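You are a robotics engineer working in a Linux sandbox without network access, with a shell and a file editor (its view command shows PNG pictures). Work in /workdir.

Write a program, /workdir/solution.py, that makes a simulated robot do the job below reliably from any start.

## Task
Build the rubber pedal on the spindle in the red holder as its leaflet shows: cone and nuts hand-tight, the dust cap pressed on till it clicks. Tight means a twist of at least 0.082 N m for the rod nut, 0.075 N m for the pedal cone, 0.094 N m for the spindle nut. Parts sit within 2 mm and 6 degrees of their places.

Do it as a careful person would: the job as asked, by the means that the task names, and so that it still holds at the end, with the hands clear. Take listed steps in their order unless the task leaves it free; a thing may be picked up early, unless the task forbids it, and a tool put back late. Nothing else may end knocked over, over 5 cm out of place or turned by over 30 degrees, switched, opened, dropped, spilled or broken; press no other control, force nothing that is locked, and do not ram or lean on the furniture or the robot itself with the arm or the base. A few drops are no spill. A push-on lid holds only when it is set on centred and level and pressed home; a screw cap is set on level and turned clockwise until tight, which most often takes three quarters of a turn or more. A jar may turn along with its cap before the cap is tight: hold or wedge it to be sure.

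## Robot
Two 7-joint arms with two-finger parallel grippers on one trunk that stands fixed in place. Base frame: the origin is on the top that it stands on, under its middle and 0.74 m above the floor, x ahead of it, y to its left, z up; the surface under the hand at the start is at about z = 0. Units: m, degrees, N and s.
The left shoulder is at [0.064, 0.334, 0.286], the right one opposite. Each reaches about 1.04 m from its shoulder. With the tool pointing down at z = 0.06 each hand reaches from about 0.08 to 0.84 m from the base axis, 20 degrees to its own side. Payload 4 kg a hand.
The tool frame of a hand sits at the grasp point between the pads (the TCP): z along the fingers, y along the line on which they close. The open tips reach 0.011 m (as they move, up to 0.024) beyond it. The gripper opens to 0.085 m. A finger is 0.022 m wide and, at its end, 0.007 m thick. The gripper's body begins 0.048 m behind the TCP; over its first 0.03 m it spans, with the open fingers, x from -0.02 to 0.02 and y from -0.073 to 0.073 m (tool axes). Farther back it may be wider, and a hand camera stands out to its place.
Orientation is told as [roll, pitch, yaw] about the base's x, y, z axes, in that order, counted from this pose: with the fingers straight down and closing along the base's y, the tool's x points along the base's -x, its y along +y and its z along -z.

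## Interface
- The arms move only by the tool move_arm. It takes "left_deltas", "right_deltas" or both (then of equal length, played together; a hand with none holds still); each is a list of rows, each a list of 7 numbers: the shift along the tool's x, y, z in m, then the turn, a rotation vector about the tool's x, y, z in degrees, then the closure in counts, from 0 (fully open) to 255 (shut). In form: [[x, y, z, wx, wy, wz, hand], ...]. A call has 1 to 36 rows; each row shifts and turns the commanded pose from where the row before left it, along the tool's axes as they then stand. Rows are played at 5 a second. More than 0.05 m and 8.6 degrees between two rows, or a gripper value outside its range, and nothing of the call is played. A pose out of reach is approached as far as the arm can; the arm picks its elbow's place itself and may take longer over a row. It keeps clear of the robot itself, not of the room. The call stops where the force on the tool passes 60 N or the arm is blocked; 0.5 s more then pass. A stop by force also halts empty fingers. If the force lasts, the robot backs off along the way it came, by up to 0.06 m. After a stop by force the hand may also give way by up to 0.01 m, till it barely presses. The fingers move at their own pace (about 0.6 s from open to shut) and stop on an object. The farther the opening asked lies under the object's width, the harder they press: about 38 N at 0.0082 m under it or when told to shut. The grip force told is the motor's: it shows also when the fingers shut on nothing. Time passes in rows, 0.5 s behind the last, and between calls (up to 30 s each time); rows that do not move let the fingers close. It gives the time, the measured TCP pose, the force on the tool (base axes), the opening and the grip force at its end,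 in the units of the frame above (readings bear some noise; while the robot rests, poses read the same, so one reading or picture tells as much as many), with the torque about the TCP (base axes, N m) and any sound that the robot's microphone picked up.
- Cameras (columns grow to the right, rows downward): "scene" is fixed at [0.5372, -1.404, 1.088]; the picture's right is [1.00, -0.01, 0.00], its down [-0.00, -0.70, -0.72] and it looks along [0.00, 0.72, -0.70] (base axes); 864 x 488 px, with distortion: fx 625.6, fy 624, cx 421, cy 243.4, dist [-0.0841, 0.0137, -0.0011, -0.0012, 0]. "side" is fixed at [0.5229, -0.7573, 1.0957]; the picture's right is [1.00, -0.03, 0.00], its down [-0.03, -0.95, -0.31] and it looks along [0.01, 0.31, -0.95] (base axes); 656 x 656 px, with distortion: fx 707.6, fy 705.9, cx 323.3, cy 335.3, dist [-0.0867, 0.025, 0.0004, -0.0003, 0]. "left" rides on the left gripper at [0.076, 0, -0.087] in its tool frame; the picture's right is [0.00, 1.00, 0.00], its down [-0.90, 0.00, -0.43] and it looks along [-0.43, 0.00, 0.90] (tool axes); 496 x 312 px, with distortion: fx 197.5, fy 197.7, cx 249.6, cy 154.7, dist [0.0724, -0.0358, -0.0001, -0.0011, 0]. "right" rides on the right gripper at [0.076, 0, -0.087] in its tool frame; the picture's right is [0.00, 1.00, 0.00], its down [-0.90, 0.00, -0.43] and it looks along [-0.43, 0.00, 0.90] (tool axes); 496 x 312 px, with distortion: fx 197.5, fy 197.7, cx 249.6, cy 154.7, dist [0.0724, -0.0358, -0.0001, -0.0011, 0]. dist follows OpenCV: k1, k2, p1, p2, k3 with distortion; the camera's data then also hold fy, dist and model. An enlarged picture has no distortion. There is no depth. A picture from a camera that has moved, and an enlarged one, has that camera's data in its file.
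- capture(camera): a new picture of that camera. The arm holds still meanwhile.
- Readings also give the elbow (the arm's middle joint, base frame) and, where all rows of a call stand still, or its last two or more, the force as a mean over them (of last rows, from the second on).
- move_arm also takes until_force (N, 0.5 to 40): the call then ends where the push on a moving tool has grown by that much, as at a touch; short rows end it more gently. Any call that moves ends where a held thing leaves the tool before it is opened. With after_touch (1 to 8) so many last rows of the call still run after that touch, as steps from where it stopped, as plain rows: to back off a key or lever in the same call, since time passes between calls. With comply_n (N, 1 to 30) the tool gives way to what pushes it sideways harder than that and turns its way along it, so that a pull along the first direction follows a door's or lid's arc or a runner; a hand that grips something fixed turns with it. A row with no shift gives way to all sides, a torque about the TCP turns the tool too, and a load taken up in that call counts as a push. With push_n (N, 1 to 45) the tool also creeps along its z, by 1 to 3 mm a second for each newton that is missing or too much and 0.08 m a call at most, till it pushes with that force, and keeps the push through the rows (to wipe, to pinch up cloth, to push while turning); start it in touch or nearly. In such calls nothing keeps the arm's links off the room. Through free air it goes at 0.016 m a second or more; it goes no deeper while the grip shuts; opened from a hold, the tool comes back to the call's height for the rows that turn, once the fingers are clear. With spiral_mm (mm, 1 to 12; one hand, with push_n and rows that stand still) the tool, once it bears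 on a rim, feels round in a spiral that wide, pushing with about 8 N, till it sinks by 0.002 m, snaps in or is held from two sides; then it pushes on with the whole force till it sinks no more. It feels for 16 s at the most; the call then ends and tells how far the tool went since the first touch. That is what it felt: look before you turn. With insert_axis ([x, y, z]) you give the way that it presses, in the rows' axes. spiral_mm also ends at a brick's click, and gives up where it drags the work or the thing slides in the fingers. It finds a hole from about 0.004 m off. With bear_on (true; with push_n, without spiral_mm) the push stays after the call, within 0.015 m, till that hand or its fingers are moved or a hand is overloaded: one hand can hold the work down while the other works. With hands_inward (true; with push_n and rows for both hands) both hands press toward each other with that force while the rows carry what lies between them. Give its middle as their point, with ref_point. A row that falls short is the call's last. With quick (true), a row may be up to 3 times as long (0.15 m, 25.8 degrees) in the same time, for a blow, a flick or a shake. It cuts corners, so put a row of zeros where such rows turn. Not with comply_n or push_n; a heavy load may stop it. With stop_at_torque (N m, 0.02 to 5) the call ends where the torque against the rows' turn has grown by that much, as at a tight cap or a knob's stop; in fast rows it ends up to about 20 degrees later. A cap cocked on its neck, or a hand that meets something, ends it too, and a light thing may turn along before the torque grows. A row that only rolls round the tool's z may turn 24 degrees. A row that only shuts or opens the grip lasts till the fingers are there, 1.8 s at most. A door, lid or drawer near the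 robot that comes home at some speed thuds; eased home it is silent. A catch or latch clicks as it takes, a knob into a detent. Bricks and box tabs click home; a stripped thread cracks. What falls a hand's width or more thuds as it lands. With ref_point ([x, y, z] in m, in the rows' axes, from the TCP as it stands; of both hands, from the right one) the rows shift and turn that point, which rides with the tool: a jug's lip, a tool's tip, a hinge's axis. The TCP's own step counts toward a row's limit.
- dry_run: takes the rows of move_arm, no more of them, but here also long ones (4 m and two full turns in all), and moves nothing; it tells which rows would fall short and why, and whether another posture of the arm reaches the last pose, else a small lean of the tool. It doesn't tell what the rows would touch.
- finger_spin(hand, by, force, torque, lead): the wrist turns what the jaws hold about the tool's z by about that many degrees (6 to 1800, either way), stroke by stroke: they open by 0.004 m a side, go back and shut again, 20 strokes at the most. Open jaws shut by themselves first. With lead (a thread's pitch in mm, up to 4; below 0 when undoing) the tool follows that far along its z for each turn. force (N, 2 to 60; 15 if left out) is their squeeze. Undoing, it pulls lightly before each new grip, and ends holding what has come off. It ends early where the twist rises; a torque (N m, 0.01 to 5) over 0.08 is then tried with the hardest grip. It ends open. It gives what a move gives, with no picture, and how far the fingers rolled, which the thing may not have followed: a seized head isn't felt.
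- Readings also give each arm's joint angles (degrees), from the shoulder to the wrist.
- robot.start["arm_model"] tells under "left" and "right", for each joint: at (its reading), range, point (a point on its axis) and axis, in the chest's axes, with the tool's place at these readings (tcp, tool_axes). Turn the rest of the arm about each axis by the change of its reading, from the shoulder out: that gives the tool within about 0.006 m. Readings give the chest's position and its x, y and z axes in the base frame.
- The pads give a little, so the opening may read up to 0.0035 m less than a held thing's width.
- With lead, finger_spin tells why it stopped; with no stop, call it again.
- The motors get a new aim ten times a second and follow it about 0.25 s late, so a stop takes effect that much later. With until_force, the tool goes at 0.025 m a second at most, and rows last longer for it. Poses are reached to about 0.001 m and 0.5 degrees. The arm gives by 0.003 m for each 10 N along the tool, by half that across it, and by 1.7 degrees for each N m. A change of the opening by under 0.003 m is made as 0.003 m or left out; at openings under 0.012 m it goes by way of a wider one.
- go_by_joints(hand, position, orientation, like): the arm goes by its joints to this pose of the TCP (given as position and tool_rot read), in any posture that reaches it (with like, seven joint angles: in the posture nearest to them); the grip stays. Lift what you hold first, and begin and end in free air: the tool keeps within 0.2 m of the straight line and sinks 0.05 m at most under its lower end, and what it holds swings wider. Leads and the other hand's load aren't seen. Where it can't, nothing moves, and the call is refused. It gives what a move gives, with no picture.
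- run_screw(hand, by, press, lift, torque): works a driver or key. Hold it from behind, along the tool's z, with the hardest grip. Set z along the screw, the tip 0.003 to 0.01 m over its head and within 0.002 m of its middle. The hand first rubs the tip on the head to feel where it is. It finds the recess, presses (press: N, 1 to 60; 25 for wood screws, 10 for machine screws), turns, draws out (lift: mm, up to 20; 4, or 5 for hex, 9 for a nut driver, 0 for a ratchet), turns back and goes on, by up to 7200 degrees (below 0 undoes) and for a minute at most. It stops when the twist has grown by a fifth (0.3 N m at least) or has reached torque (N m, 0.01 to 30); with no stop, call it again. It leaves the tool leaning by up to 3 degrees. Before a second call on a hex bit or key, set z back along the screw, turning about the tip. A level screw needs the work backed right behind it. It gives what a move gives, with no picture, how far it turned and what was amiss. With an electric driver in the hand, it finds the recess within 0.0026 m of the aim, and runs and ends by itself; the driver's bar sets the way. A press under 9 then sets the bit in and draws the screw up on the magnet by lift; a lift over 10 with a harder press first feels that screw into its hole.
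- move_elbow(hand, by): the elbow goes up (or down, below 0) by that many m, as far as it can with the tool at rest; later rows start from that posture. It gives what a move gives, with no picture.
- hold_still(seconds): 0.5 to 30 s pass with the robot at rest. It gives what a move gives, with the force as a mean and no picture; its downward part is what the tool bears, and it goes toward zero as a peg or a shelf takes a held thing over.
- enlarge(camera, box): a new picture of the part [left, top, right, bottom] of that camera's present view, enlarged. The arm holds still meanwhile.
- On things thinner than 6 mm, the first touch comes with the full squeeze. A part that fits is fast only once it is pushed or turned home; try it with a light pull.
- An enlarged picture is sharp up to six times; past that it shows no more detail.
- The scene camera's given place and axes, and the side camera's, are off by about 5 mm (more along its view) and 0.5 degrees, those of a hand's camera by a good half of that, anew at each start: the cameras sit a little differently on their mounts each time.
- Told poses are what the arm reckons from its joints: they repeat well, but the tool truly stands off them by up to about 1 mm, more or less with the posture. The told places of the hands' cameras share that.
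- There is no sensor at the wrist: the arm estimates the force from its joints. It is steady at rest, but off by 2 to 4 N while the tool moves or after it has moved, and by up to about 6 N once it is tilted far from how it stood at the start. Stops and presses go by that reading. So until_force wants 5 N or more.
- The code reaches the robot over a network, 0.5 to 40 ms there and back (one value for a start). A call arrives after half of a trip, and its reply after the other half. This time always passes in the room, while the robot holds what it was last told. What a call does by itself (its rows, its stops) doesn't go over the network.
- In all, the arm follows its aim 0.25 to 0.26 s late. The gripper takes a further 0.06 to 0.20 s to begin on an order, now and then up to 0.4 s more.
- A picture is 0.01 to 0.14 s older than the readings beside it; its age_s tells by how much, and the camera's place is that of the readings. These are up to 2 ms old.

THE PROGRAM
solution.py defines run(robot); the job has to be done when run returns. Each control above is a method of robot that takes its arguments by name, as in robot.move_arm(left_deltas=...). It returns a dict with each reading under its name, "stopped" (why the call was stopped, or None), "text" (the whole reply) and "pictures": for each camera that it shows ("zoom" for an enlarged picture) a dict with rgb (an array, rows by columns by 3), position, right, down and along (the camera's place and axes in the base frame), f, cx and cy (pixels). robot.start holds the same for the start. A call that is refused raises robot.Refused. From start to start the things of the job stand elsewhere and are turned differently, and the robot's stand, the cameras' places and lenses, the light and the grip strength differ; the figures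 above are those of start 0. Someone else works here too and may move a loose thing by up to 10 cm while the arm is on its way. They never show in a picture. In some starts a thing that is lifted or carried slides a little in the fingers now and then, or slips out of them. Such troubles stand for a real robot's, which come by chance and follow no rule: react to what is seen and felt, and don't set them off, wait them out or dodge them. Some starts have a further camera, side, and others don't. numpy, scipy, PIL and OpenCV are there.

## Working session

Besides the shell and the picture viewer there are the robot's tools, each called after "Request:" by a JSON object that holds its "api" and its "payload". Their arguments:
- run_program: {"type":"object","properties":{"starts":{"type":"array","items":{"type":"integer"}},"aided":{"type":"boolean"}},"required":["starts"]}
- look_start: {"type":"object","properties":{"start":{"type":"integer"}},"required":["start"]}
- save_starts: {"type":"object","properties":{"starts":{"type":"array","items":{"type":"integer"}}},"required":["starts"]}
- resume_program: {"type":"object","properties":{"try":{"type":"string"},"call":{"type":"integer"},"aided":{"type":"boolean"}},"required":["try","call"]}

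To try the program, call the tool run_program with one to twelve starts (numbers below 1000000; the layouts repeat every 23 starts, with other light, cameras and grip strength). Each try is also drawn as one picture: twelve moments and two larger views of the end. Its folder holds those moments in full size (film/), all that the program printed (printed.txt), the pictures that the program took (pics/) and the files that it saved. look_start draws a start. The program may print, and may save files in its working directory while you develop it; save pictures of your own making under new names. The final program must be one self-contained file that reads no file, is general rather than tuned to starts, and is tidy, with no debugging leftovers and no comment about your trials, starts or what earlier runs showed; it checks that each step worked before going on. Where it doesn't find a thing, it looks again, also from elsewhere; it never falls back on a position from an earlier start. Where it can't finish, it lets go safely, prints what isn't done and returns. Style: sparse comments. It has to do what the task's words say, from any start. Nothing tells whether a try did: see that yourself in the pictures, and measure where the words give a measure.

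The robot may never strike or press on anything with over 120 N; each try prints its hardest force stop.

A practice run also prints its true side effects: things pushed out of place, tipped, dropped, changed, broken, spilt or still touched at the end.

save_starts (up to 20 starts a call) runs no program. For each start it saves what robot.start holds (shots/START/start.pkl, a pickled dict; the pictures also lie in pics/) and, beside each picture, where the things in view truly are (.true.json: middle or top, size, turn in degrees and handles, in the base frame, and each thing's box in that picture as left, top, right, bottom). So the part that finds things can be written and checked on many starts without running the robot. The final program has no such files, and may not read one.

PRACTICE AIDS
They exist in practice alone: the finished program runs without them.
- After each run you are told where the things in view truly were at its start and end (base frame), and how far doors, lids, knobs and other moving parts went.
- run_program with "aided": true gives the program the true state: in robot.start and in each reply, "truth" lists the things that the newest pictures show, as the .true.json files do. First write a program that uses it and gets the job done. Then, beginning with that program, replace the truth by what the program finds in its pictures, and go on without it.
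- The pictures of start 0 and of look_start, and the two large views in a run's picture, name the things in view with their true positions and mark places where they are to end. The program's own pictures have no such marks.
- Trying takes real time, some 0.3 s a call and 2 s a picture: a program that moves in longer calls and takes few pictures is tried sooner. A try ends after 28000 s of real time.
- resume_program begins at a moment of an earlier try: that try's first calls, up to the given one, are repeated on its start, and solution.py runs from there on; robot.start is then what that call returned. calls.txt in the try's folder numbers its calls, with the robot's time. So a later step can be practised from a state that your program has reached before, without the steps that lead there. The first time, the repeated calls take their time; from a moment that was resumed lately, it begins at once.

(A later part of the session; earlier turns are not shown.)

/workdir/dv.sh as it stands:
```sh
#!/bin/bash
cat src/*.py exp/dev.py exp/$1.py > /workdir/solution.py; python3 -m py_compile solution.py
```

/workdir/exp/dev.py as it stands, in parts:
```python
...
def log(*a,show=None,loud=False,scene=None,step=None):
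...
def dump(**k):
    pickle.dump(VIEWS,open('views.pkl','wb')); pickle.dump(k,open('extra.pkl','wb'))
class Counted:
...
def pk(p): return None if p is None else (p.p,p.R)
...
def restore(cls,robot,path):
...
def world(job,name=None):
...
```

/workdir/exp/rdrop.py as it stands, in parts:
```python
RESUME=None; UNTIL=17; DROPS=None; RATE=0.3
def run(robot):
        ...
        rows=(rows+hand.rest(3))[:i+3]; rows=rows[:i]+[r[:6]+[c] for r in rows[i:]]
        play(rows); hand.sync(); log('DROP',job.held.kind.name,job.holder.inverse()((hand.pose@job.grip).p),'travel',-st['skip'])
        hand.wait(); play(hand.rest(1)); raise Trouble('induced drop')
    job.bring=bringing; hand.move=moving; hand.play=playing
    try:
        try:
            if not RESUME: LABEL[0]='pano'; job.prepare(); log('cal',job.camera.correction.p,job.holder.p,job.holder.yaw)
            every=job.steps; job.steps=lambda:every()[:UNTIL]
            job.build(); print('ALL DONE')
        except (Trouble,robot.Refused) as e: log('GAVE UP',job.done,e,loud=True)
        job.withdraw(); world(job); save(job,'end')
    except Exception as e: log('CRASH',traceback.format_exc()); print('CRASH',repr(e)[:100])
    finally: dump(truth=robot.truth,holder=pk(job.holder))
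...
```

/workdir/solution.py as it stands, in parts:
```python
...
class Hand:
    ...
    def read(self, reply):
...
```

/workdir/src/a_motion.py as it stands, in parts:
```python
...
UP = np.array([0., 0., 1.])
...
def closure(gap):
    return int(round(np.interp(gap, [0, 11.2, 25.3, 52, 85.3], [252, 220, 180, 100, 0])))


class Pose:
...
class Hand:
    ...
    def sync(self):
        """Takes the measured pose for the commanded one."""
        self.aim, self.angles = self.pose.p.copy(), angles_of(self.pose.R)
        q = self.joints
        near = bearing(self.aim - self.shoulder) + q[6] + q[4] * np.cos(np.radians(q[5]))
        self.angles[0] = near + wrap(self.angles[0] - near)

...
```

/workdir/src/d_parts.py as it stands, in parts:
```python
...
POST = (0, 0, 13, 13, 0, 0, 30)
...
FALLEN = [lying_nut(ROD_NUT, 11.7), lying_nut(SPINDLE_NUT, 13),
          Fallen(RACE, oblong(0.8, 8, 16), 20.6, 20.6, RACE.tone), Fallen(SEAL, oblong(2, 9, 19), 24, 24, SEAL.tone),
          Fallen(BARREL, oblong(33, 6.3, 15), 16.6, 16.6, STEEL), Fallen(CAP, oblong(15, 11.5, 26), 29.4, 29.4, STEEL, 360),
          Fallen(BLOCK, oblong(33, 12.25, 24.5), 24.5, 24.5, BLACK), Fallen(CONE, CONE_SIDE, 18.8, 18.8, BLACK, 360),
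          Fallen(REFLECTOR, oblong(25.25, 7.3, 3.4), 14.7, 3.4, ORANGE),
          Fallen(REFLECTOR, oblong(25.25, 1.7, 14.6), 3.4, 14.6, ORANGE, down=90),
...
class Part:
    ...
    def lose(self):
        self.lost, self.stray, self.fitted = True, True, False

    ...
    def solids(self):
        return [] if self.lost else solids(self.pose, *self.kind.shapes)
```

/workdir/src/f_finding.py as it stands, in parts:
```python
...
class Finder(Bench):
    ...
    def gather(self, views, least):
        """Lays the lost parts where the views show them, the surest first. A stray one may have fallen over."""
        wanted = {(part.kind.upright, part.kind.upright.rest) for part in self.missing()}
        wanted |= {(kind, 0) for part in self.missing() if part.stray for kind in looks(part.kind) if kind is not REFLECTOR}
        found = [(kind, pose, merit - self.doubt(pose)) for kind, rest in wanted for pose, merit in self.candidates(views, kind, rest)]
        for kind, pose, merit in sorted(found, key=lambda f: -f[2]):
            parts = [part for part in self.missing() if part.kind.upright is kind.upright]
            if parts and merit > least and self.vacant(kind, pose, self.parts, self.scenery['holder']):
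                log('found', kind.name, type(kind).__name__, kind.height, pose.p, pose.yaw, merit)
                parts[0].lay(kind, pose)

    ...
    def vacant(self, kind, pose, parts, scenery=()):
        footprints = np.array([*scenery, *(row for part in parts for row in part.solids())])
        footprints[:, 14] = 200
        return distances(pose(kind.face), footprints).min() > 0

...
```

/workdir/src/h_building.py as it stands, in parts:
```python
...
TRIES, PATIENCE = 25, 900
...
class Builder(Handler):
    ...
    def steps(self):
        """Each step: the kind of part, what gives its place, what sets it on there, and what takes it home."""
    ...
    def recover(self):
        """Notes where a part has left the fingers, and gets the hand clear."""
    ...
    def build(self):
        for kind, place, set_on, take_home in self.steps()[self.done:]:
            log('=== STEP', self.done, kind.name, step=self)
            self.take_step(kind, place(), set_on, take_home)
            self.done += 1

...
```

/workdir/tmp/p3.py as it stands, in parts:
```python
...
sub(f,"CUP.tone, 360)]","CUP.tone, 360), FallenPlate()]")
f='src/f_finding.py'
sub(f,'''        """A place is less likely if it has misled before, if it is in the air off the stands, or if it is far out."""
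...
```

View /workdir/tmp/m1.png

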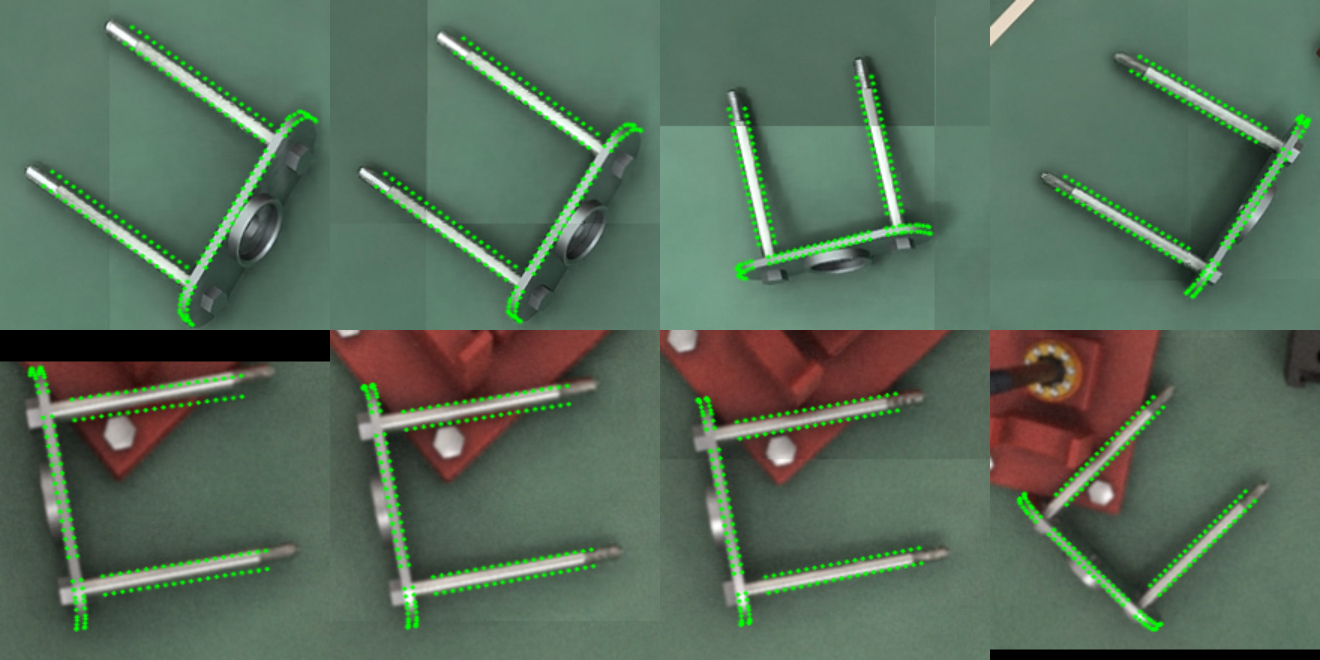

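```bash
cd /workdir; cat > tmp/p4.py <<'E'
from tmp.sub import sub
f='src/f_finding.py'
sub(f,"""            if parts and merit > least and self.vacant(kind, pose, self.parts, self.scenery['holder']):
""","""            holder = solids(self.holder, POST) if kind in FALLEN and kind.radius > 24 else self.scenery['holder']
            if parts and merit > least and self.vacant(kind, pose, self.parts, holder):
""")
E
PYTHONPATH=. python3 tmp/p4.py; cat > exp/res.py <<'E'
def run(robot):
    import traceback
    robot=Counted(robot); job=restore(Builder,robot,RESUME); hand=job.hand; hand.sync(); hand.count=closure(hand.gap)
    kind=job.steps()[job.done][0]
    part=min((p for p in job.parts if p.kind.upright is kind and not p.fitted),key=lambda p:np.linalg.norm(p.pose.p-hand.shoulder))
    if LOST: part.pose=Pose(hand.pose.p*[1,1,0]); part.lose()
    global PATIENCE; PATIENCE=250
    try:
        try:
            job.recover(); every=job.steps; last=job.done+MORE; job.steps=lambda:every()[:last]
            job.build(); print('ALL DONE')
        except (Trouble,robot.Refused) as e: log('GAVE UP',job.done,e,loud=True)
        world(job,'end')
    except Exception as e: log('CRASH',traceback.format_exc()); print('CRASH',repr(e)[:100])
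    finally: dump(truth=robot.truth,holder=pk(job.holder))
E
cp exp/res.py tmp/res0.py; echo "RESUME='038_start60/state_2.pkl'; LOST=True; MORE=1" >> exp/res.py; ./dv.sh res; grep -n -A6 "DROP inner" runs/038_start6[02]/log.txt | cut -c1-120; sed -n '160,170p' runs/038_start60/calls.txt | tr '\n' ';'
```

```text
runs/038_start60/log.txt:78:[163] DROP inner plate [-74.33 -55.49 109.77] travel 1
runs/038_start60/log.txt-79-[165] TROUBLE 2 induced drop
runs/038_start60/log.txt-80-[166]   WORLD inner plate [ 593. -187.    8.] holder [-138.4   47.6    8.6] yaw -32.00 tilt 
runs/038_start60/log.txt-81-[241] arrivals [(np.float64(0.25), array([-126.,    9.,   19.]))]
runs/038_start60/log.txt-82-[248] examine inner plate Kind [-128.49    9.97    9.16] 30.94 0.20 {'Kind': np.float64(0.2)
runs/038_start60/log.txt-83-[248] found inner plate Kind 83.00 [ 512.91 -432.93   -0.56] 138.63 0.33
runs/038_start60/log.txt-84-[254] examine inner plate Kind [ -20.56 -183.98   -3.46] 0.00 0.28 {'Kind': np.float64(0.28)
--
runs/038_start62/log.txt:76:[153] DROP inner plate [-61.75 -42.5  109.96] travel 1
runs/038_start62/log.txt-77-[155] TROUBLE 2 induced drop
runs/038_start62/log.txt-78-[156]   WORLD inner plate [ 588. -320.   12.] holder [-48.  -50.7  12.3] yaw -166.00 tilt 92
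runs/038_start62/log.txt-79-[231] arrivals [(np.float64(0.39), array([-57., -12.,  19.])), (np.float64(0.27), array([-90
runs/038_start62/log.txt-80-[238] examine inner plate Kind [-48.77 -27.96   9.23] 10.21 0.30 {'Kind': np.float64(0.3)} 3
runs/038_start62/log.txt-81-[244] examine inner plate Kind [-74.37 -80.96   9.85] 0.00 0.09 {'Kind': np.float64(0.09)} 3
runs/038_start62/log.txt-82-[244] found inner plate Kind 83.00 [ 683.21 -162.32   -0.28] 134.40 0.31
160 223.2 s enlarge;161 225.0 s move_arm;162 225.0 s enlarge;163 227.3 s move_arm;164 228.3 s hold_still;165 229.4 s move_arm;166 229.4 s enlarge;167 230.5 s hold_still;168 231.4 s move_arm;169 232.3 s move_arm;170 233.5 s move_arm;
```

Request:
{"api": "resume_program", "payload": {"try": "038_start60", "call": 166, "aided": true}}

```text
start 60: the program ran to its end; ended at 492 s after 157 calls; force stops 0; side effects: none; picture: runs/039_start60/film.png
truly, at the start (base frame, m): dust seal middle [0.343, -0.261, 0.021], turned -45.0 degrees; pedal ball race middle [0.373, -0.291, 0.021], turned -45.0 degrees; inner plate middle [0.548, -0.273, 0.043], turned -48.0 degrees; pedal barrel middle [0.475, -0.112, 0.033], turned 134.0 degrees; tread block middle [0.505, -0.305, 0.033], turned -67.0 degrees; tread block middle [0.452, -0.23, 0.033], turned 93.0 degrees; pedal reflector middle [0.785, -0.322, 0.031], turned -39.0 degrees; pedal reflector middle [0.824, -0.353, 0.031], turned -39.0 degrees; outer plate middle [0.936, -0.426, 0.014], turned -13.0 degrees; race cup middle [0.666, -0.611, 0.005], turned -132.0 degrees; pedal ball race middle [0.403, -0.32, 0.021], turned -45.0 degrees; brass washer middle [0.433, -0.35, 0.02], turned -45.0 degrees; rod nut middle [0.656, -0.438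, 0.004], turned 72.0 degrees; rod nut middle [0.638, -0.538, 0.004], turned -77.0 degrees; pedal cone middle [0.699, -0.251, 0.007], turned 61.0 degrees; spindle nut middle [0.876, -0.57, 0.004], turned 130.0 degrees
truly, at the end (base frame, m): dust seal middle [0.658, -0.318, 0.032], turned 163.0 degrees; pedal ball race middle [0.658, -0.318, 0.036], turned -164.0 degrees; inner plate middle [0.657, -0.318, 0.077], turned -45.0 degrees; pedal barrel middle [0.475, -0.112, 0.033], turned 134.0 degrees; tread block middle [0.505, -0.305, 0.033], turned -67.0 degrees; tread block middle [0.452, -0.23, 0.033], turned 93.0 degrees; pedal reflector middle [0.785, -0.322, 0.031], turned -39.0 degrees; pedal reflector middle [0.824, -0.353, 0.031], turned -39.0 degrees; outer plate middle [0.936, -0.426, 0.014], turned -13.0 degrees; race cup middle [0.666, -0.611, 0.005], turned -132.0 degrees; pedal ball race middle [0.403, -0.32, 0.021], turned -45.0 degrees; brass washer middle [0.433, -0.35, 0.02], turned -45.0 degrees; rod nut middle [0.656, -0.438, 0.004], turned 72.0 degrees; rod nut middle [0.638, -0.538, 0.004], turned -77.0 degrees; pedal cone middle [0.699, -0.251, 0.007], turned 61.0 degrees; spindle nut middle [0.876, -0.57, 0.004], turned 130.0 degrees
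ALL DONE
```

```bash
cd /workdir && cat tidy.py && python3 tidy.py && wc solution.py && python3 -c "import ast;ast.parse(open('solution.py').read())" && grep -n "log(\|open(\|pickle\|imwrite\|truth" solution.py | head -20
```

```text
"""Builds the final solution.py from src/, without the development log calls."""
import ast, glob, re, sys
text=''.join(open(f).read() for f in sorted(glob.glob('/workdir/src/*.py')))
lines=[l for l in text.split('\n') if not re.match(r'\s*(if [^:]*(\[1:\])?: )?log\(',l)]
text='\n'.join(lines).replace('except (Trouble, self.robot.Refused) as trouble:','except (Trouble, self.robot.Refused):')
tree=ast.parse(text)
assert not re.search(r'(?<![.\w])log\(',text)
for f in ast.walk(tree):
    if isinstance(f,ast.FunctionDef):
        names=[n for n in ast.walk(f) if isinstance(n,ast.Name)]
        un={n.id for n in names if isinstance(n.ctx,ast.Store)}-{n.id for n in names if isinstance(n.ctx,ast.Load)}-{'_'}
        un|={a.arg for a in f.args.args}-{n.id for n in names}-{'self'}
        if un: print('unused in',f.name,un)
words=re.findall(r'\w+',text)
for n in ast.walk(tree):
    name=n.name if isinstance(n,(ast.FunctionDef,ast.ClassDef)) else n.attr if isinstance(n,ast.Attribute) and isinstance(n.ctx,ast.Store) else n.id if isinstance(n,ast.Name) and isinstance(n.ctx,ast.Store) else None
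    if name and words.count(name)<2 and not name.startswith('__'): print('once:',name)
print(len(lines),'lines; longest',max(map(len,lines)),'; over 140:',sum(len(l)>140 for l in lines))
open(sys.argv[1] if len(sys.argv)>1 else '/workdir/solution.py','w').write(text)
unused in inner_plate_outline {'eye'}
unused in outer_plate_outline {'eye'}
unused in block_top_outline {'eye'}
unused in pinches {'way'}
once: run
2003 lines; longest 143 ; over 140: 3
  2002  12920 103198 solution.py
280:    r, g, b = np.moveaxis(np.log(rgb + 4.), -1, 0)
```

```bash
cd /workdir && cat src/h_building.py src/i_run.py
```

```text
THREAD_STARTS = {ROD_NUT: 116., CONE: 117.5, SPINDLE_NUT: 135.8}
CONE_TWIST = 0.08
TRIES, PATIENCE = 25, 900


def resisted(stop):
    return 'twist' in stop or 'too hard' in stop


class Builder(Handler):
    """Takes the leaflet's steps, and checks each one."""

    def __init__(self, robot):
        super().__init__(robot)
        self.done = 0

    def fitted(self, kind):
        return [part.pose for part in self.parts if part.kind is kind and part.fitted]

    def on_spindle(self, z):
        return Place(self.holder.moved(z * UP), SPINDLE_TOP, SPINDLE, self.holder)

    def on_rod(self, side, z):
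        plate, out = self.fitted(INNER_PLATE)[0], self.holder.R @ about_z(side)
        rod = max((plate([x, 0, 0]) for x in (-ROD, ROD)), key=lambda foot: foot @ out[:, 0])
        return Place(Pose([*rod[:2], self.holder.p[2] + z], out), 38 + ROD_TOP, ROD_END, Pose(rod, out))

    def in_slot(self, side):
        block = max(self.fitted(BLOCK), key=lambda pose: pose.p @ toward(self.holder.yaw + side))
        return Place(block @ Pose([8.2, 0, 15]), 107, block_top_outline, block)

    def over_rods(self):
        plate = self.fitted(INNER_PLATE)[0]
        return Place(plate.moved(69 * UP), SPINDLE_TOP, rods_outline, plate)

    def steps(self):
        """Each step: the kind of part, what gives its place, what sets it on there, and what takes it home."""
        sides = (0, 180)
        return [(SEAL, lambda: self.on_spindle(30), self.slide_on, self.tamp),
                (RACE, lambda: self.on_spindle(34), self.slide_on, self.tamp),
                (INNER_PLATE, lambda: self.on_spindle(38), self.slide_on, self.tamp),
                (BARREL, lambda: self.on_spindle(41), self.slide_on, self.tamp),
                *((BLOCK, lambda side=side: self.on_rod(side, 41), self.slide_on, self.tamp) for side in sides),
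                *((REFLECTOR, lambda side=side: self.in_slot(side), self.slot_in, self.tamp) for side in sides),
                (OUTER_PLATE, self.over_rods, self.lay_on, self.tamp),
                *((ROD_NUT, lambda side=side: self.on_rod(side, 110), self.start_thread, self.screw_down) for side in sides),
                (CUP, lambda: self.on_spindle(107), self.slide_on, self.wedge_in),
                (RACE, lambda: self.on_spindle(112.7), self.slide_on, self.tamp),
                (CONE, lambda: self.on_spindle(114.7), self.start_thread, self.screw_down),
                (WASHER, lambda: self.on_spindle(128.2), self.slide_on, self.tamp),
                (SPINDLE_NUT, lambda: self.on_spindle(130.2), self.start_thread, self.screw_down),
                (CAP, lambda: self.on_spindle(112), self.cover, self.snap_on)]

    def release_at(self, z, above):
        """Lowers the part down its guide and lets it go above the height z; if it catches on the way, it is worked in."""
        hand, part = self.hand, self.held
        if self.height() > z + above + 8:
            self.sink(z + above + 4, 3)
        if not self.sink(z + above - 2 * (above == 0)) and self.height() > z + above + 1.8:
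            middle = hand.aim - 2 * UP
            hand.play([row for a in range(0, 721, 45) for row in hand.rows(middle + 1.3 * toward(a), hand.angles, 5)]
                      + hand.rows(middle, hand.angles, 5), until_force=12)
            self.sink(z + above - 2 * (above == 0))
        part.fitted = True
        self.let_go()
        part.pose = part.seat.moved((self.holder.p[2] + z - part.seat.p[2]) * UP)

    def slide_on(self, place):
        above, z = self.bring(place), (place.seat.p - self.holder.p)[2]
        self.enter(place.entry, min(6, place.entry - z - above))
        self.release_at(z, above)

    def slot_in(self, place):
        """The reflector comes down clear of the slot's back, is drawn in against it, and so passes behind the lips."""
        hand, (out, side, _) = self.hand, place.guide.R.T
        for offset in (0, 0, 0.7, -0.7, 1.3, -1.3):
            above = self.bring(place)
            self.line_up(110.5, 0.6 * out + offset * side, slack=place.guide.R * [0.6, 0.25, 1.2], tries=10)
            log('settled', place.guide.R.T @ ((hand.pose @ self.grip).p - self.held.seat.p))
            if self.sink(105.3, force=6):
                hand.shift(-1.6 * out, 1)
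                if self.sink(100, force=6) and self.check_grip(pushed=True) > 0.35:
                    log('foot', place.guide.inverse()((hand.pose @ self.grip).p), (hand.pose @ self.grip).lean)
                    if place.guide.inverse()((hand.pose @ self.grip).p)[0] < 11.5:
                        hand.shift(out - 3 * UP, 1)
                        return self.release_at(56, above)
            hand.shift((114 - self.height()) * UP, 3)
            self.check_grip(pushed=True)
        raise Trouble('the reflector does not go in')

    def lay_on(self, place):
        above = self.bring(place)
        self.enter(place.entry, 11)
        self.enter(38 + ROD_TOP, 6)
        self.release_at(107, above)

    def start_thread(self, place):
        start = THREAD_STARTS[self.held.kind]
        self.bring(place)
        self.enter(place.entry, min(6, place.entry - start + 1))
        self.release_at(start, 0)

    def cover(self, place):
        self.bring(place)
        self.hand.heard = ''
        self.enter(place.entry, 16)
        self.enter(118, 5)
        self.release_at(113, 0)

    def press(self, part, gap, force, heading=0):
        """Pushes on the part's face with the fingertips, this far apart. Returns how far they stayed over its seat."""
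        hand, face = self.hand, (part.kind.face[0, 2] + tip_reach(gap)) * UP
        self.set_gap(gap)
        space, ahead = Space(hand, self.obstacles([part]), gap), bearing(part.pose.p - hand.shoulder)
        tool = max((Pose(part.pose.p + face, attitude([ahead + heading + side, 0, 0])) for side in sorted(steps(90, 15), key=abs)),
                   key=lambda tool: space.clearance(tool, 4))
        if space.clearance(tool.moved(10 * UP)) < 0.5:
            raise Trouble(f'the {part.kind.name} cannot be pressed home')
        self.travel(tool.moved(10 * UP))
        hand.shift(-(13 + (part.pose.p - part.seat.p)[2] + 0.3 * force) * UP, 1, until_force=force)
        log('press', hand.force, hand.pose.p - tool.p, hand.heard)
        left = (hand.pose.p - face - part.seat.p)[2]
        self.rise()
        return left

    def tamp(self, part):
        if part.pose.p[2] > part.seat.p[2] + 1:
            self.press(part, 0 if part.kind is REFLECTOR else 11, 12)

    def wedge_in(self, part):
        """The cup's boss is apt to stand on the rim of the plate's hole."""
        for force, heading in ((20, 0), (35, 70), (35, -70)):
            if self.press(part, 11, force, heading) < 0.7:
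                return

    def snap_on(self, part):
        for force in (22, 38, None):
            if 'snap' in self.hand.heard or 'click' in self.hand.heard:
                return
            if force:
                self.press(part, 0, force)
        raise Trouble('the dust cap did not click')

    def straddle(self, part):
        """Sets the upright hand round two flats of the part, with room to roll clockwise. Returns their width."""
        hand, kind, ahead = self.hand, part.kind, bearing(part.pose.p - self.hand.shoulder)
        heading, width, _ = min(kind.holds, key=lambda hold: 9 * hold[2] + abs(wrap(part.pose.yaw + hold[0] - ahead - 45)))
        tool = part.pose @ grip_for(kind, kind.pinch * UP, heading, width).inverse()
        self.set_gap(width + 8)
        self.travel(tool.moved(17 * UP))
        hand.settle(tool.moved(14 * UP))
        self.descend(tool)
        return width

    def spin(self, by, **options):
        """Lets the fingers spin what is between them clockwise. Returns why they stopped, if they did."""
        reply = self.hand.read(self.robot.finger_spin(hand=self.hand.side, by=by, lead=1., **options))
        log('spin', options, reply['fingers rolled'], reply['strokes'], reply['stopped'], self.hand.pose.p - self.hand.aim, self.hand.gap)
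        self.hand.sync()
        return reply['stopped'] or ''

    def run_down(self, part):
        """Spins the part down its thread, of 1 mm a turn; tells whether it has come snug."""
        hand, turns, width = self.hand, (part.pose.p - part.seat.p)[2], self.straddle(part)
        start, angles = hand.aim, hand.angles
        for rolled in range(2, int(turns) + 7, 2):
            stopped = self.spin(720, torque=0.05)
            astray = abs(hand.gap - width - 8) > 3 or hand.pose.p[2] > start[2] + 3
            if stopped or astray:
                break
            hand.play(hand.rows(start - min(rolled, turns) * UP, angles, 3) + hand.rest(1))
        self.rise()
        return resisted(stopped) and not astray

    def tighten(self, part):
        """Rolls the hardest grip on until it slips round the part; tells whether the part is tight.

        The wrist's torque reads too coarsely for that. But only a tight nut forces the fingers apart with its corners,
        and the round cone is tried with a spin at the twist asked for.
        """
        hand, width, gaps = self.hand, self.straddle(part), []
        hand.grip(0)
        log('hard grip', hand.gap)
        while len(gaps) < 11 and -1.5 < hand.gap - width < 3:
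            hand.play([row for _ in range(3) for row in hand.rows(hand.aim, hand.angles - [5, 0, 0], 1)])
            gaps.append(hand.gap)
        hand.grip(width + 8)
        tight = len(gaps) == 11
        if tight and part.kind is CONE:
            hand.play(hand.rows(hand.aim, hand.angles + [90, 0, 0], 1))
            tight = resisted(self.spin(60, force=40, torque=CONE_TWIST))
        elif tight:
            tight = max(gaps[-5:]) > min(gaps) + 0.9
        log('tighten', tight, np.array(gaps), hand.force, loud=not tight)
        self.rise()
        return tight

    def screw_down(self, part):
        snug = self.run_down(part)
        self.inspect(part)
        if not (snug and self.tighten(part)):
            raise Trouble(f'the {part.kind.name} does not come tight')

    def locate(self, part):
        """Measures a part on the pedal, from above and aslant. One that is not there is lost."""
        kind, seat = part.kind, part.seat
        outline = self.visible(rods_outline if kind is INNER_PLATE else kind.outline, seat, [part])
        turning, found = 3 * bool(kind.period), []
        self.set_gap(85)
        for aslant in ((0, -95, 0), (-60, -60, 0), (60, -60, 0)):
            views = []
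            for aside in (vec(0, 0, 0), vec(*aslant)):
                if not self.overlook(seat.p * [1, 1, 0] + 150 * UP, 130, self.holder.yaw + 45 + aslant[0], self.holder.R @ aside, self.parts):
                    raise Trouble('the pedal cannot be looked at')
                views.append(self.camera.look(np.vstack([seat(kind.hull), seat([0, 0, kind.height + 12])]), 6))
            pose, _ = spot(views[0], outline, seat, 3, [1, 1, 0, 0, 0, turning], kind.turns)
            pose, _ = search(views[1], outline, [pose], lattice([0], [0], np.arange(-3, 14, 0.4)), 1.5)
            pose, share = fit_pose(views, outline, pose, [1, 1, 2, 0, 0, turning])
            off = pose.p - seat.p
            log('inspect', kind.name, off, wrap(pose.yaw - seat.yaw), share, show=(views[0], outline, pose))
            log('inspect2', show=(views[1], outline, pose))
            log('likeness', max(self.likeness(view, kind, pose) for view in views))
            if share > 0.42 and np.linalg.norm(off[:2]) < 3.5 and max(self.likeness(view, kind, pose) for view in views) > 0.17:
                if off[2] < 3:
                    part.pose = Pose([*pose.p[:2], seat.p[2]], pose.R)
                    return
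                found.append(pose)
        if found:
            part.pose = found[-1]
        else:
            part.lose()

    def inspect(self, part):
        self.locate(part)
        if part.lost or part.pose.p[2] > part.seat.p[2] + 1:
            raise Trouble(f'the {part.kind.name} is not at its seat')

    def take_step(self, kind, place, set_on, take_home):
        part = min((part for part in self.parts if part.kind.upright is kind and not part.fitted),
                   key=lambda part: np.linalg.norm(part.pose.p - self.hand.shoulder))
        deadline = self.hand.time + PATIENCE
        for tries_left in reversed(range(TRIES)):
            try:
                self.untwist()
                if part.fitted:
                    self.locate(part)
                if not part.fitted:
                    self.fetch(part, place.seat)
                    set_on(place)
                take_home(part)
                return self.inspect(part)
            except (Trouble, self.robot.Refused) as trouble:
                log('TROUBLE', self.done, str(trouble)[:110], loud=True, scene=self)
                if not tries_left or self.hand.time > deadline:
                    raise
                self.recover()

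    def recover(self):
        """Notes where a part has left the fingers, and gets the hand clear."""
        hand, part = self.hand, self.held
        hand.wait()
        hand.sync()
        if part and not self.holding():
            part.pose, part.fitted, self.held = hand.pose @ self.grip, True, None
            if not part.seat or np.linalg.norm((part.pose.p - part.seat.p)[:2]) > 10:
                part.lose()
        if not self.held:
            hand.grip(hand.gap + 6)
        self.rise()

    def prepare(self):
        self.park_left_hand()
        self.find_holder()
        self.calibrate()
        self.take_stock()

    def build(self):
        for kind, place, set_on, take_home in self.steps()[self.done:]:
            log('=== STEP', self.done, kind.name, step=self)
            self.take_step(kind, place(), set_on, take_home)
            self.done += 1

    def withdraw(self):
        """Empties the hand and takes it clear of the work."""
        self.recover()
        if self.held:
            self.put_back()
        self.set_gap(85)
        inward = -toward(bearing(self.hand.pose.p - self.hand.shoulder))
        self.hand.move(self.space().raised(self.hand.pose.moved(40 * inward), 260.))


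def run(robot):
    builder = Builder(robot)
    try:
        builder.prepare()
        builder.build()
        print('The pedal is built.')
    except Exception as trouble:
        print(f'Stopped: {trouble}. Not done:', ', '.join(step[0].name for step in builder.steps()[builder.done:]))
    with contextlib.suppress(Trouble, robot.Refused):
        builder.withdraw()
```

```bash
cd /workdir && cat exp/full.py && ./dv.sh full && grep -n "truth" solution.py | head
```

```text
RESUME=None; UNTIL=17
def run(robot):
    import traceback
    robot=Counted(robot); job=restore(Builder,robot,RESUME) if RESUME else Builder(robot)
    try:
        try:
            if not RESUME: LABEL[0]='pano'; job.prepare(); log('cal',job.camera.correction.p,job.holder.p,job.holder.yaw)
            every=job.steps; job.steps=lambda:every()[:UNTIL]
            job.build(); print('ALL DONE')
        except (Trouble,robot.Refused) as e: log('GAVE UP',job.done,e,loud=True)
        job.withdraw(); world(job); save(job,'end')
    except Exception as e: log('CRASH',traceback.format_exc()); print('CRASH',repr(e)[:100])
    finally: dump(truth=robot.truth,holder=pk(job.holder))
2043:        v.n=len(VIEWS)-1; VIEWS[-1]['truth']=getattr(self.hand.robot,'seen',None) if 'seen' in self.hand.robot.__dict__ else None; VIEWS[-1]['call']=CALLS[0]
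2060:    def __init__(s,r): s.r=r; s.start=r.start; s.Refused=r.Refused; s.truth={}; s.last=None; ROBOT[0]=s
2067:            if 'truth' in o and n=='enlarge':
2068:                for t in o['truth']: s.truth.setdefault(t['name'],[]).append((CALLS[0],t['centre'],t['yaw'],t['tilt']))
2069:                if VIEWS is not None: s.seen=o['truth']
2100:def from_truth(job):
2101:    for t in job.robot.start['truth']:
2109:    for t in o.get('truth',[]):
2112:def brief(o): return ' | '.join(l for l in o['text'].splitlines() if not l.startswith(('left_','chest','right_joint','right_elbow','right_pos','right_tool','right_ft','truth')))
2122:    if 'truth' not in job.robot.start: return
```

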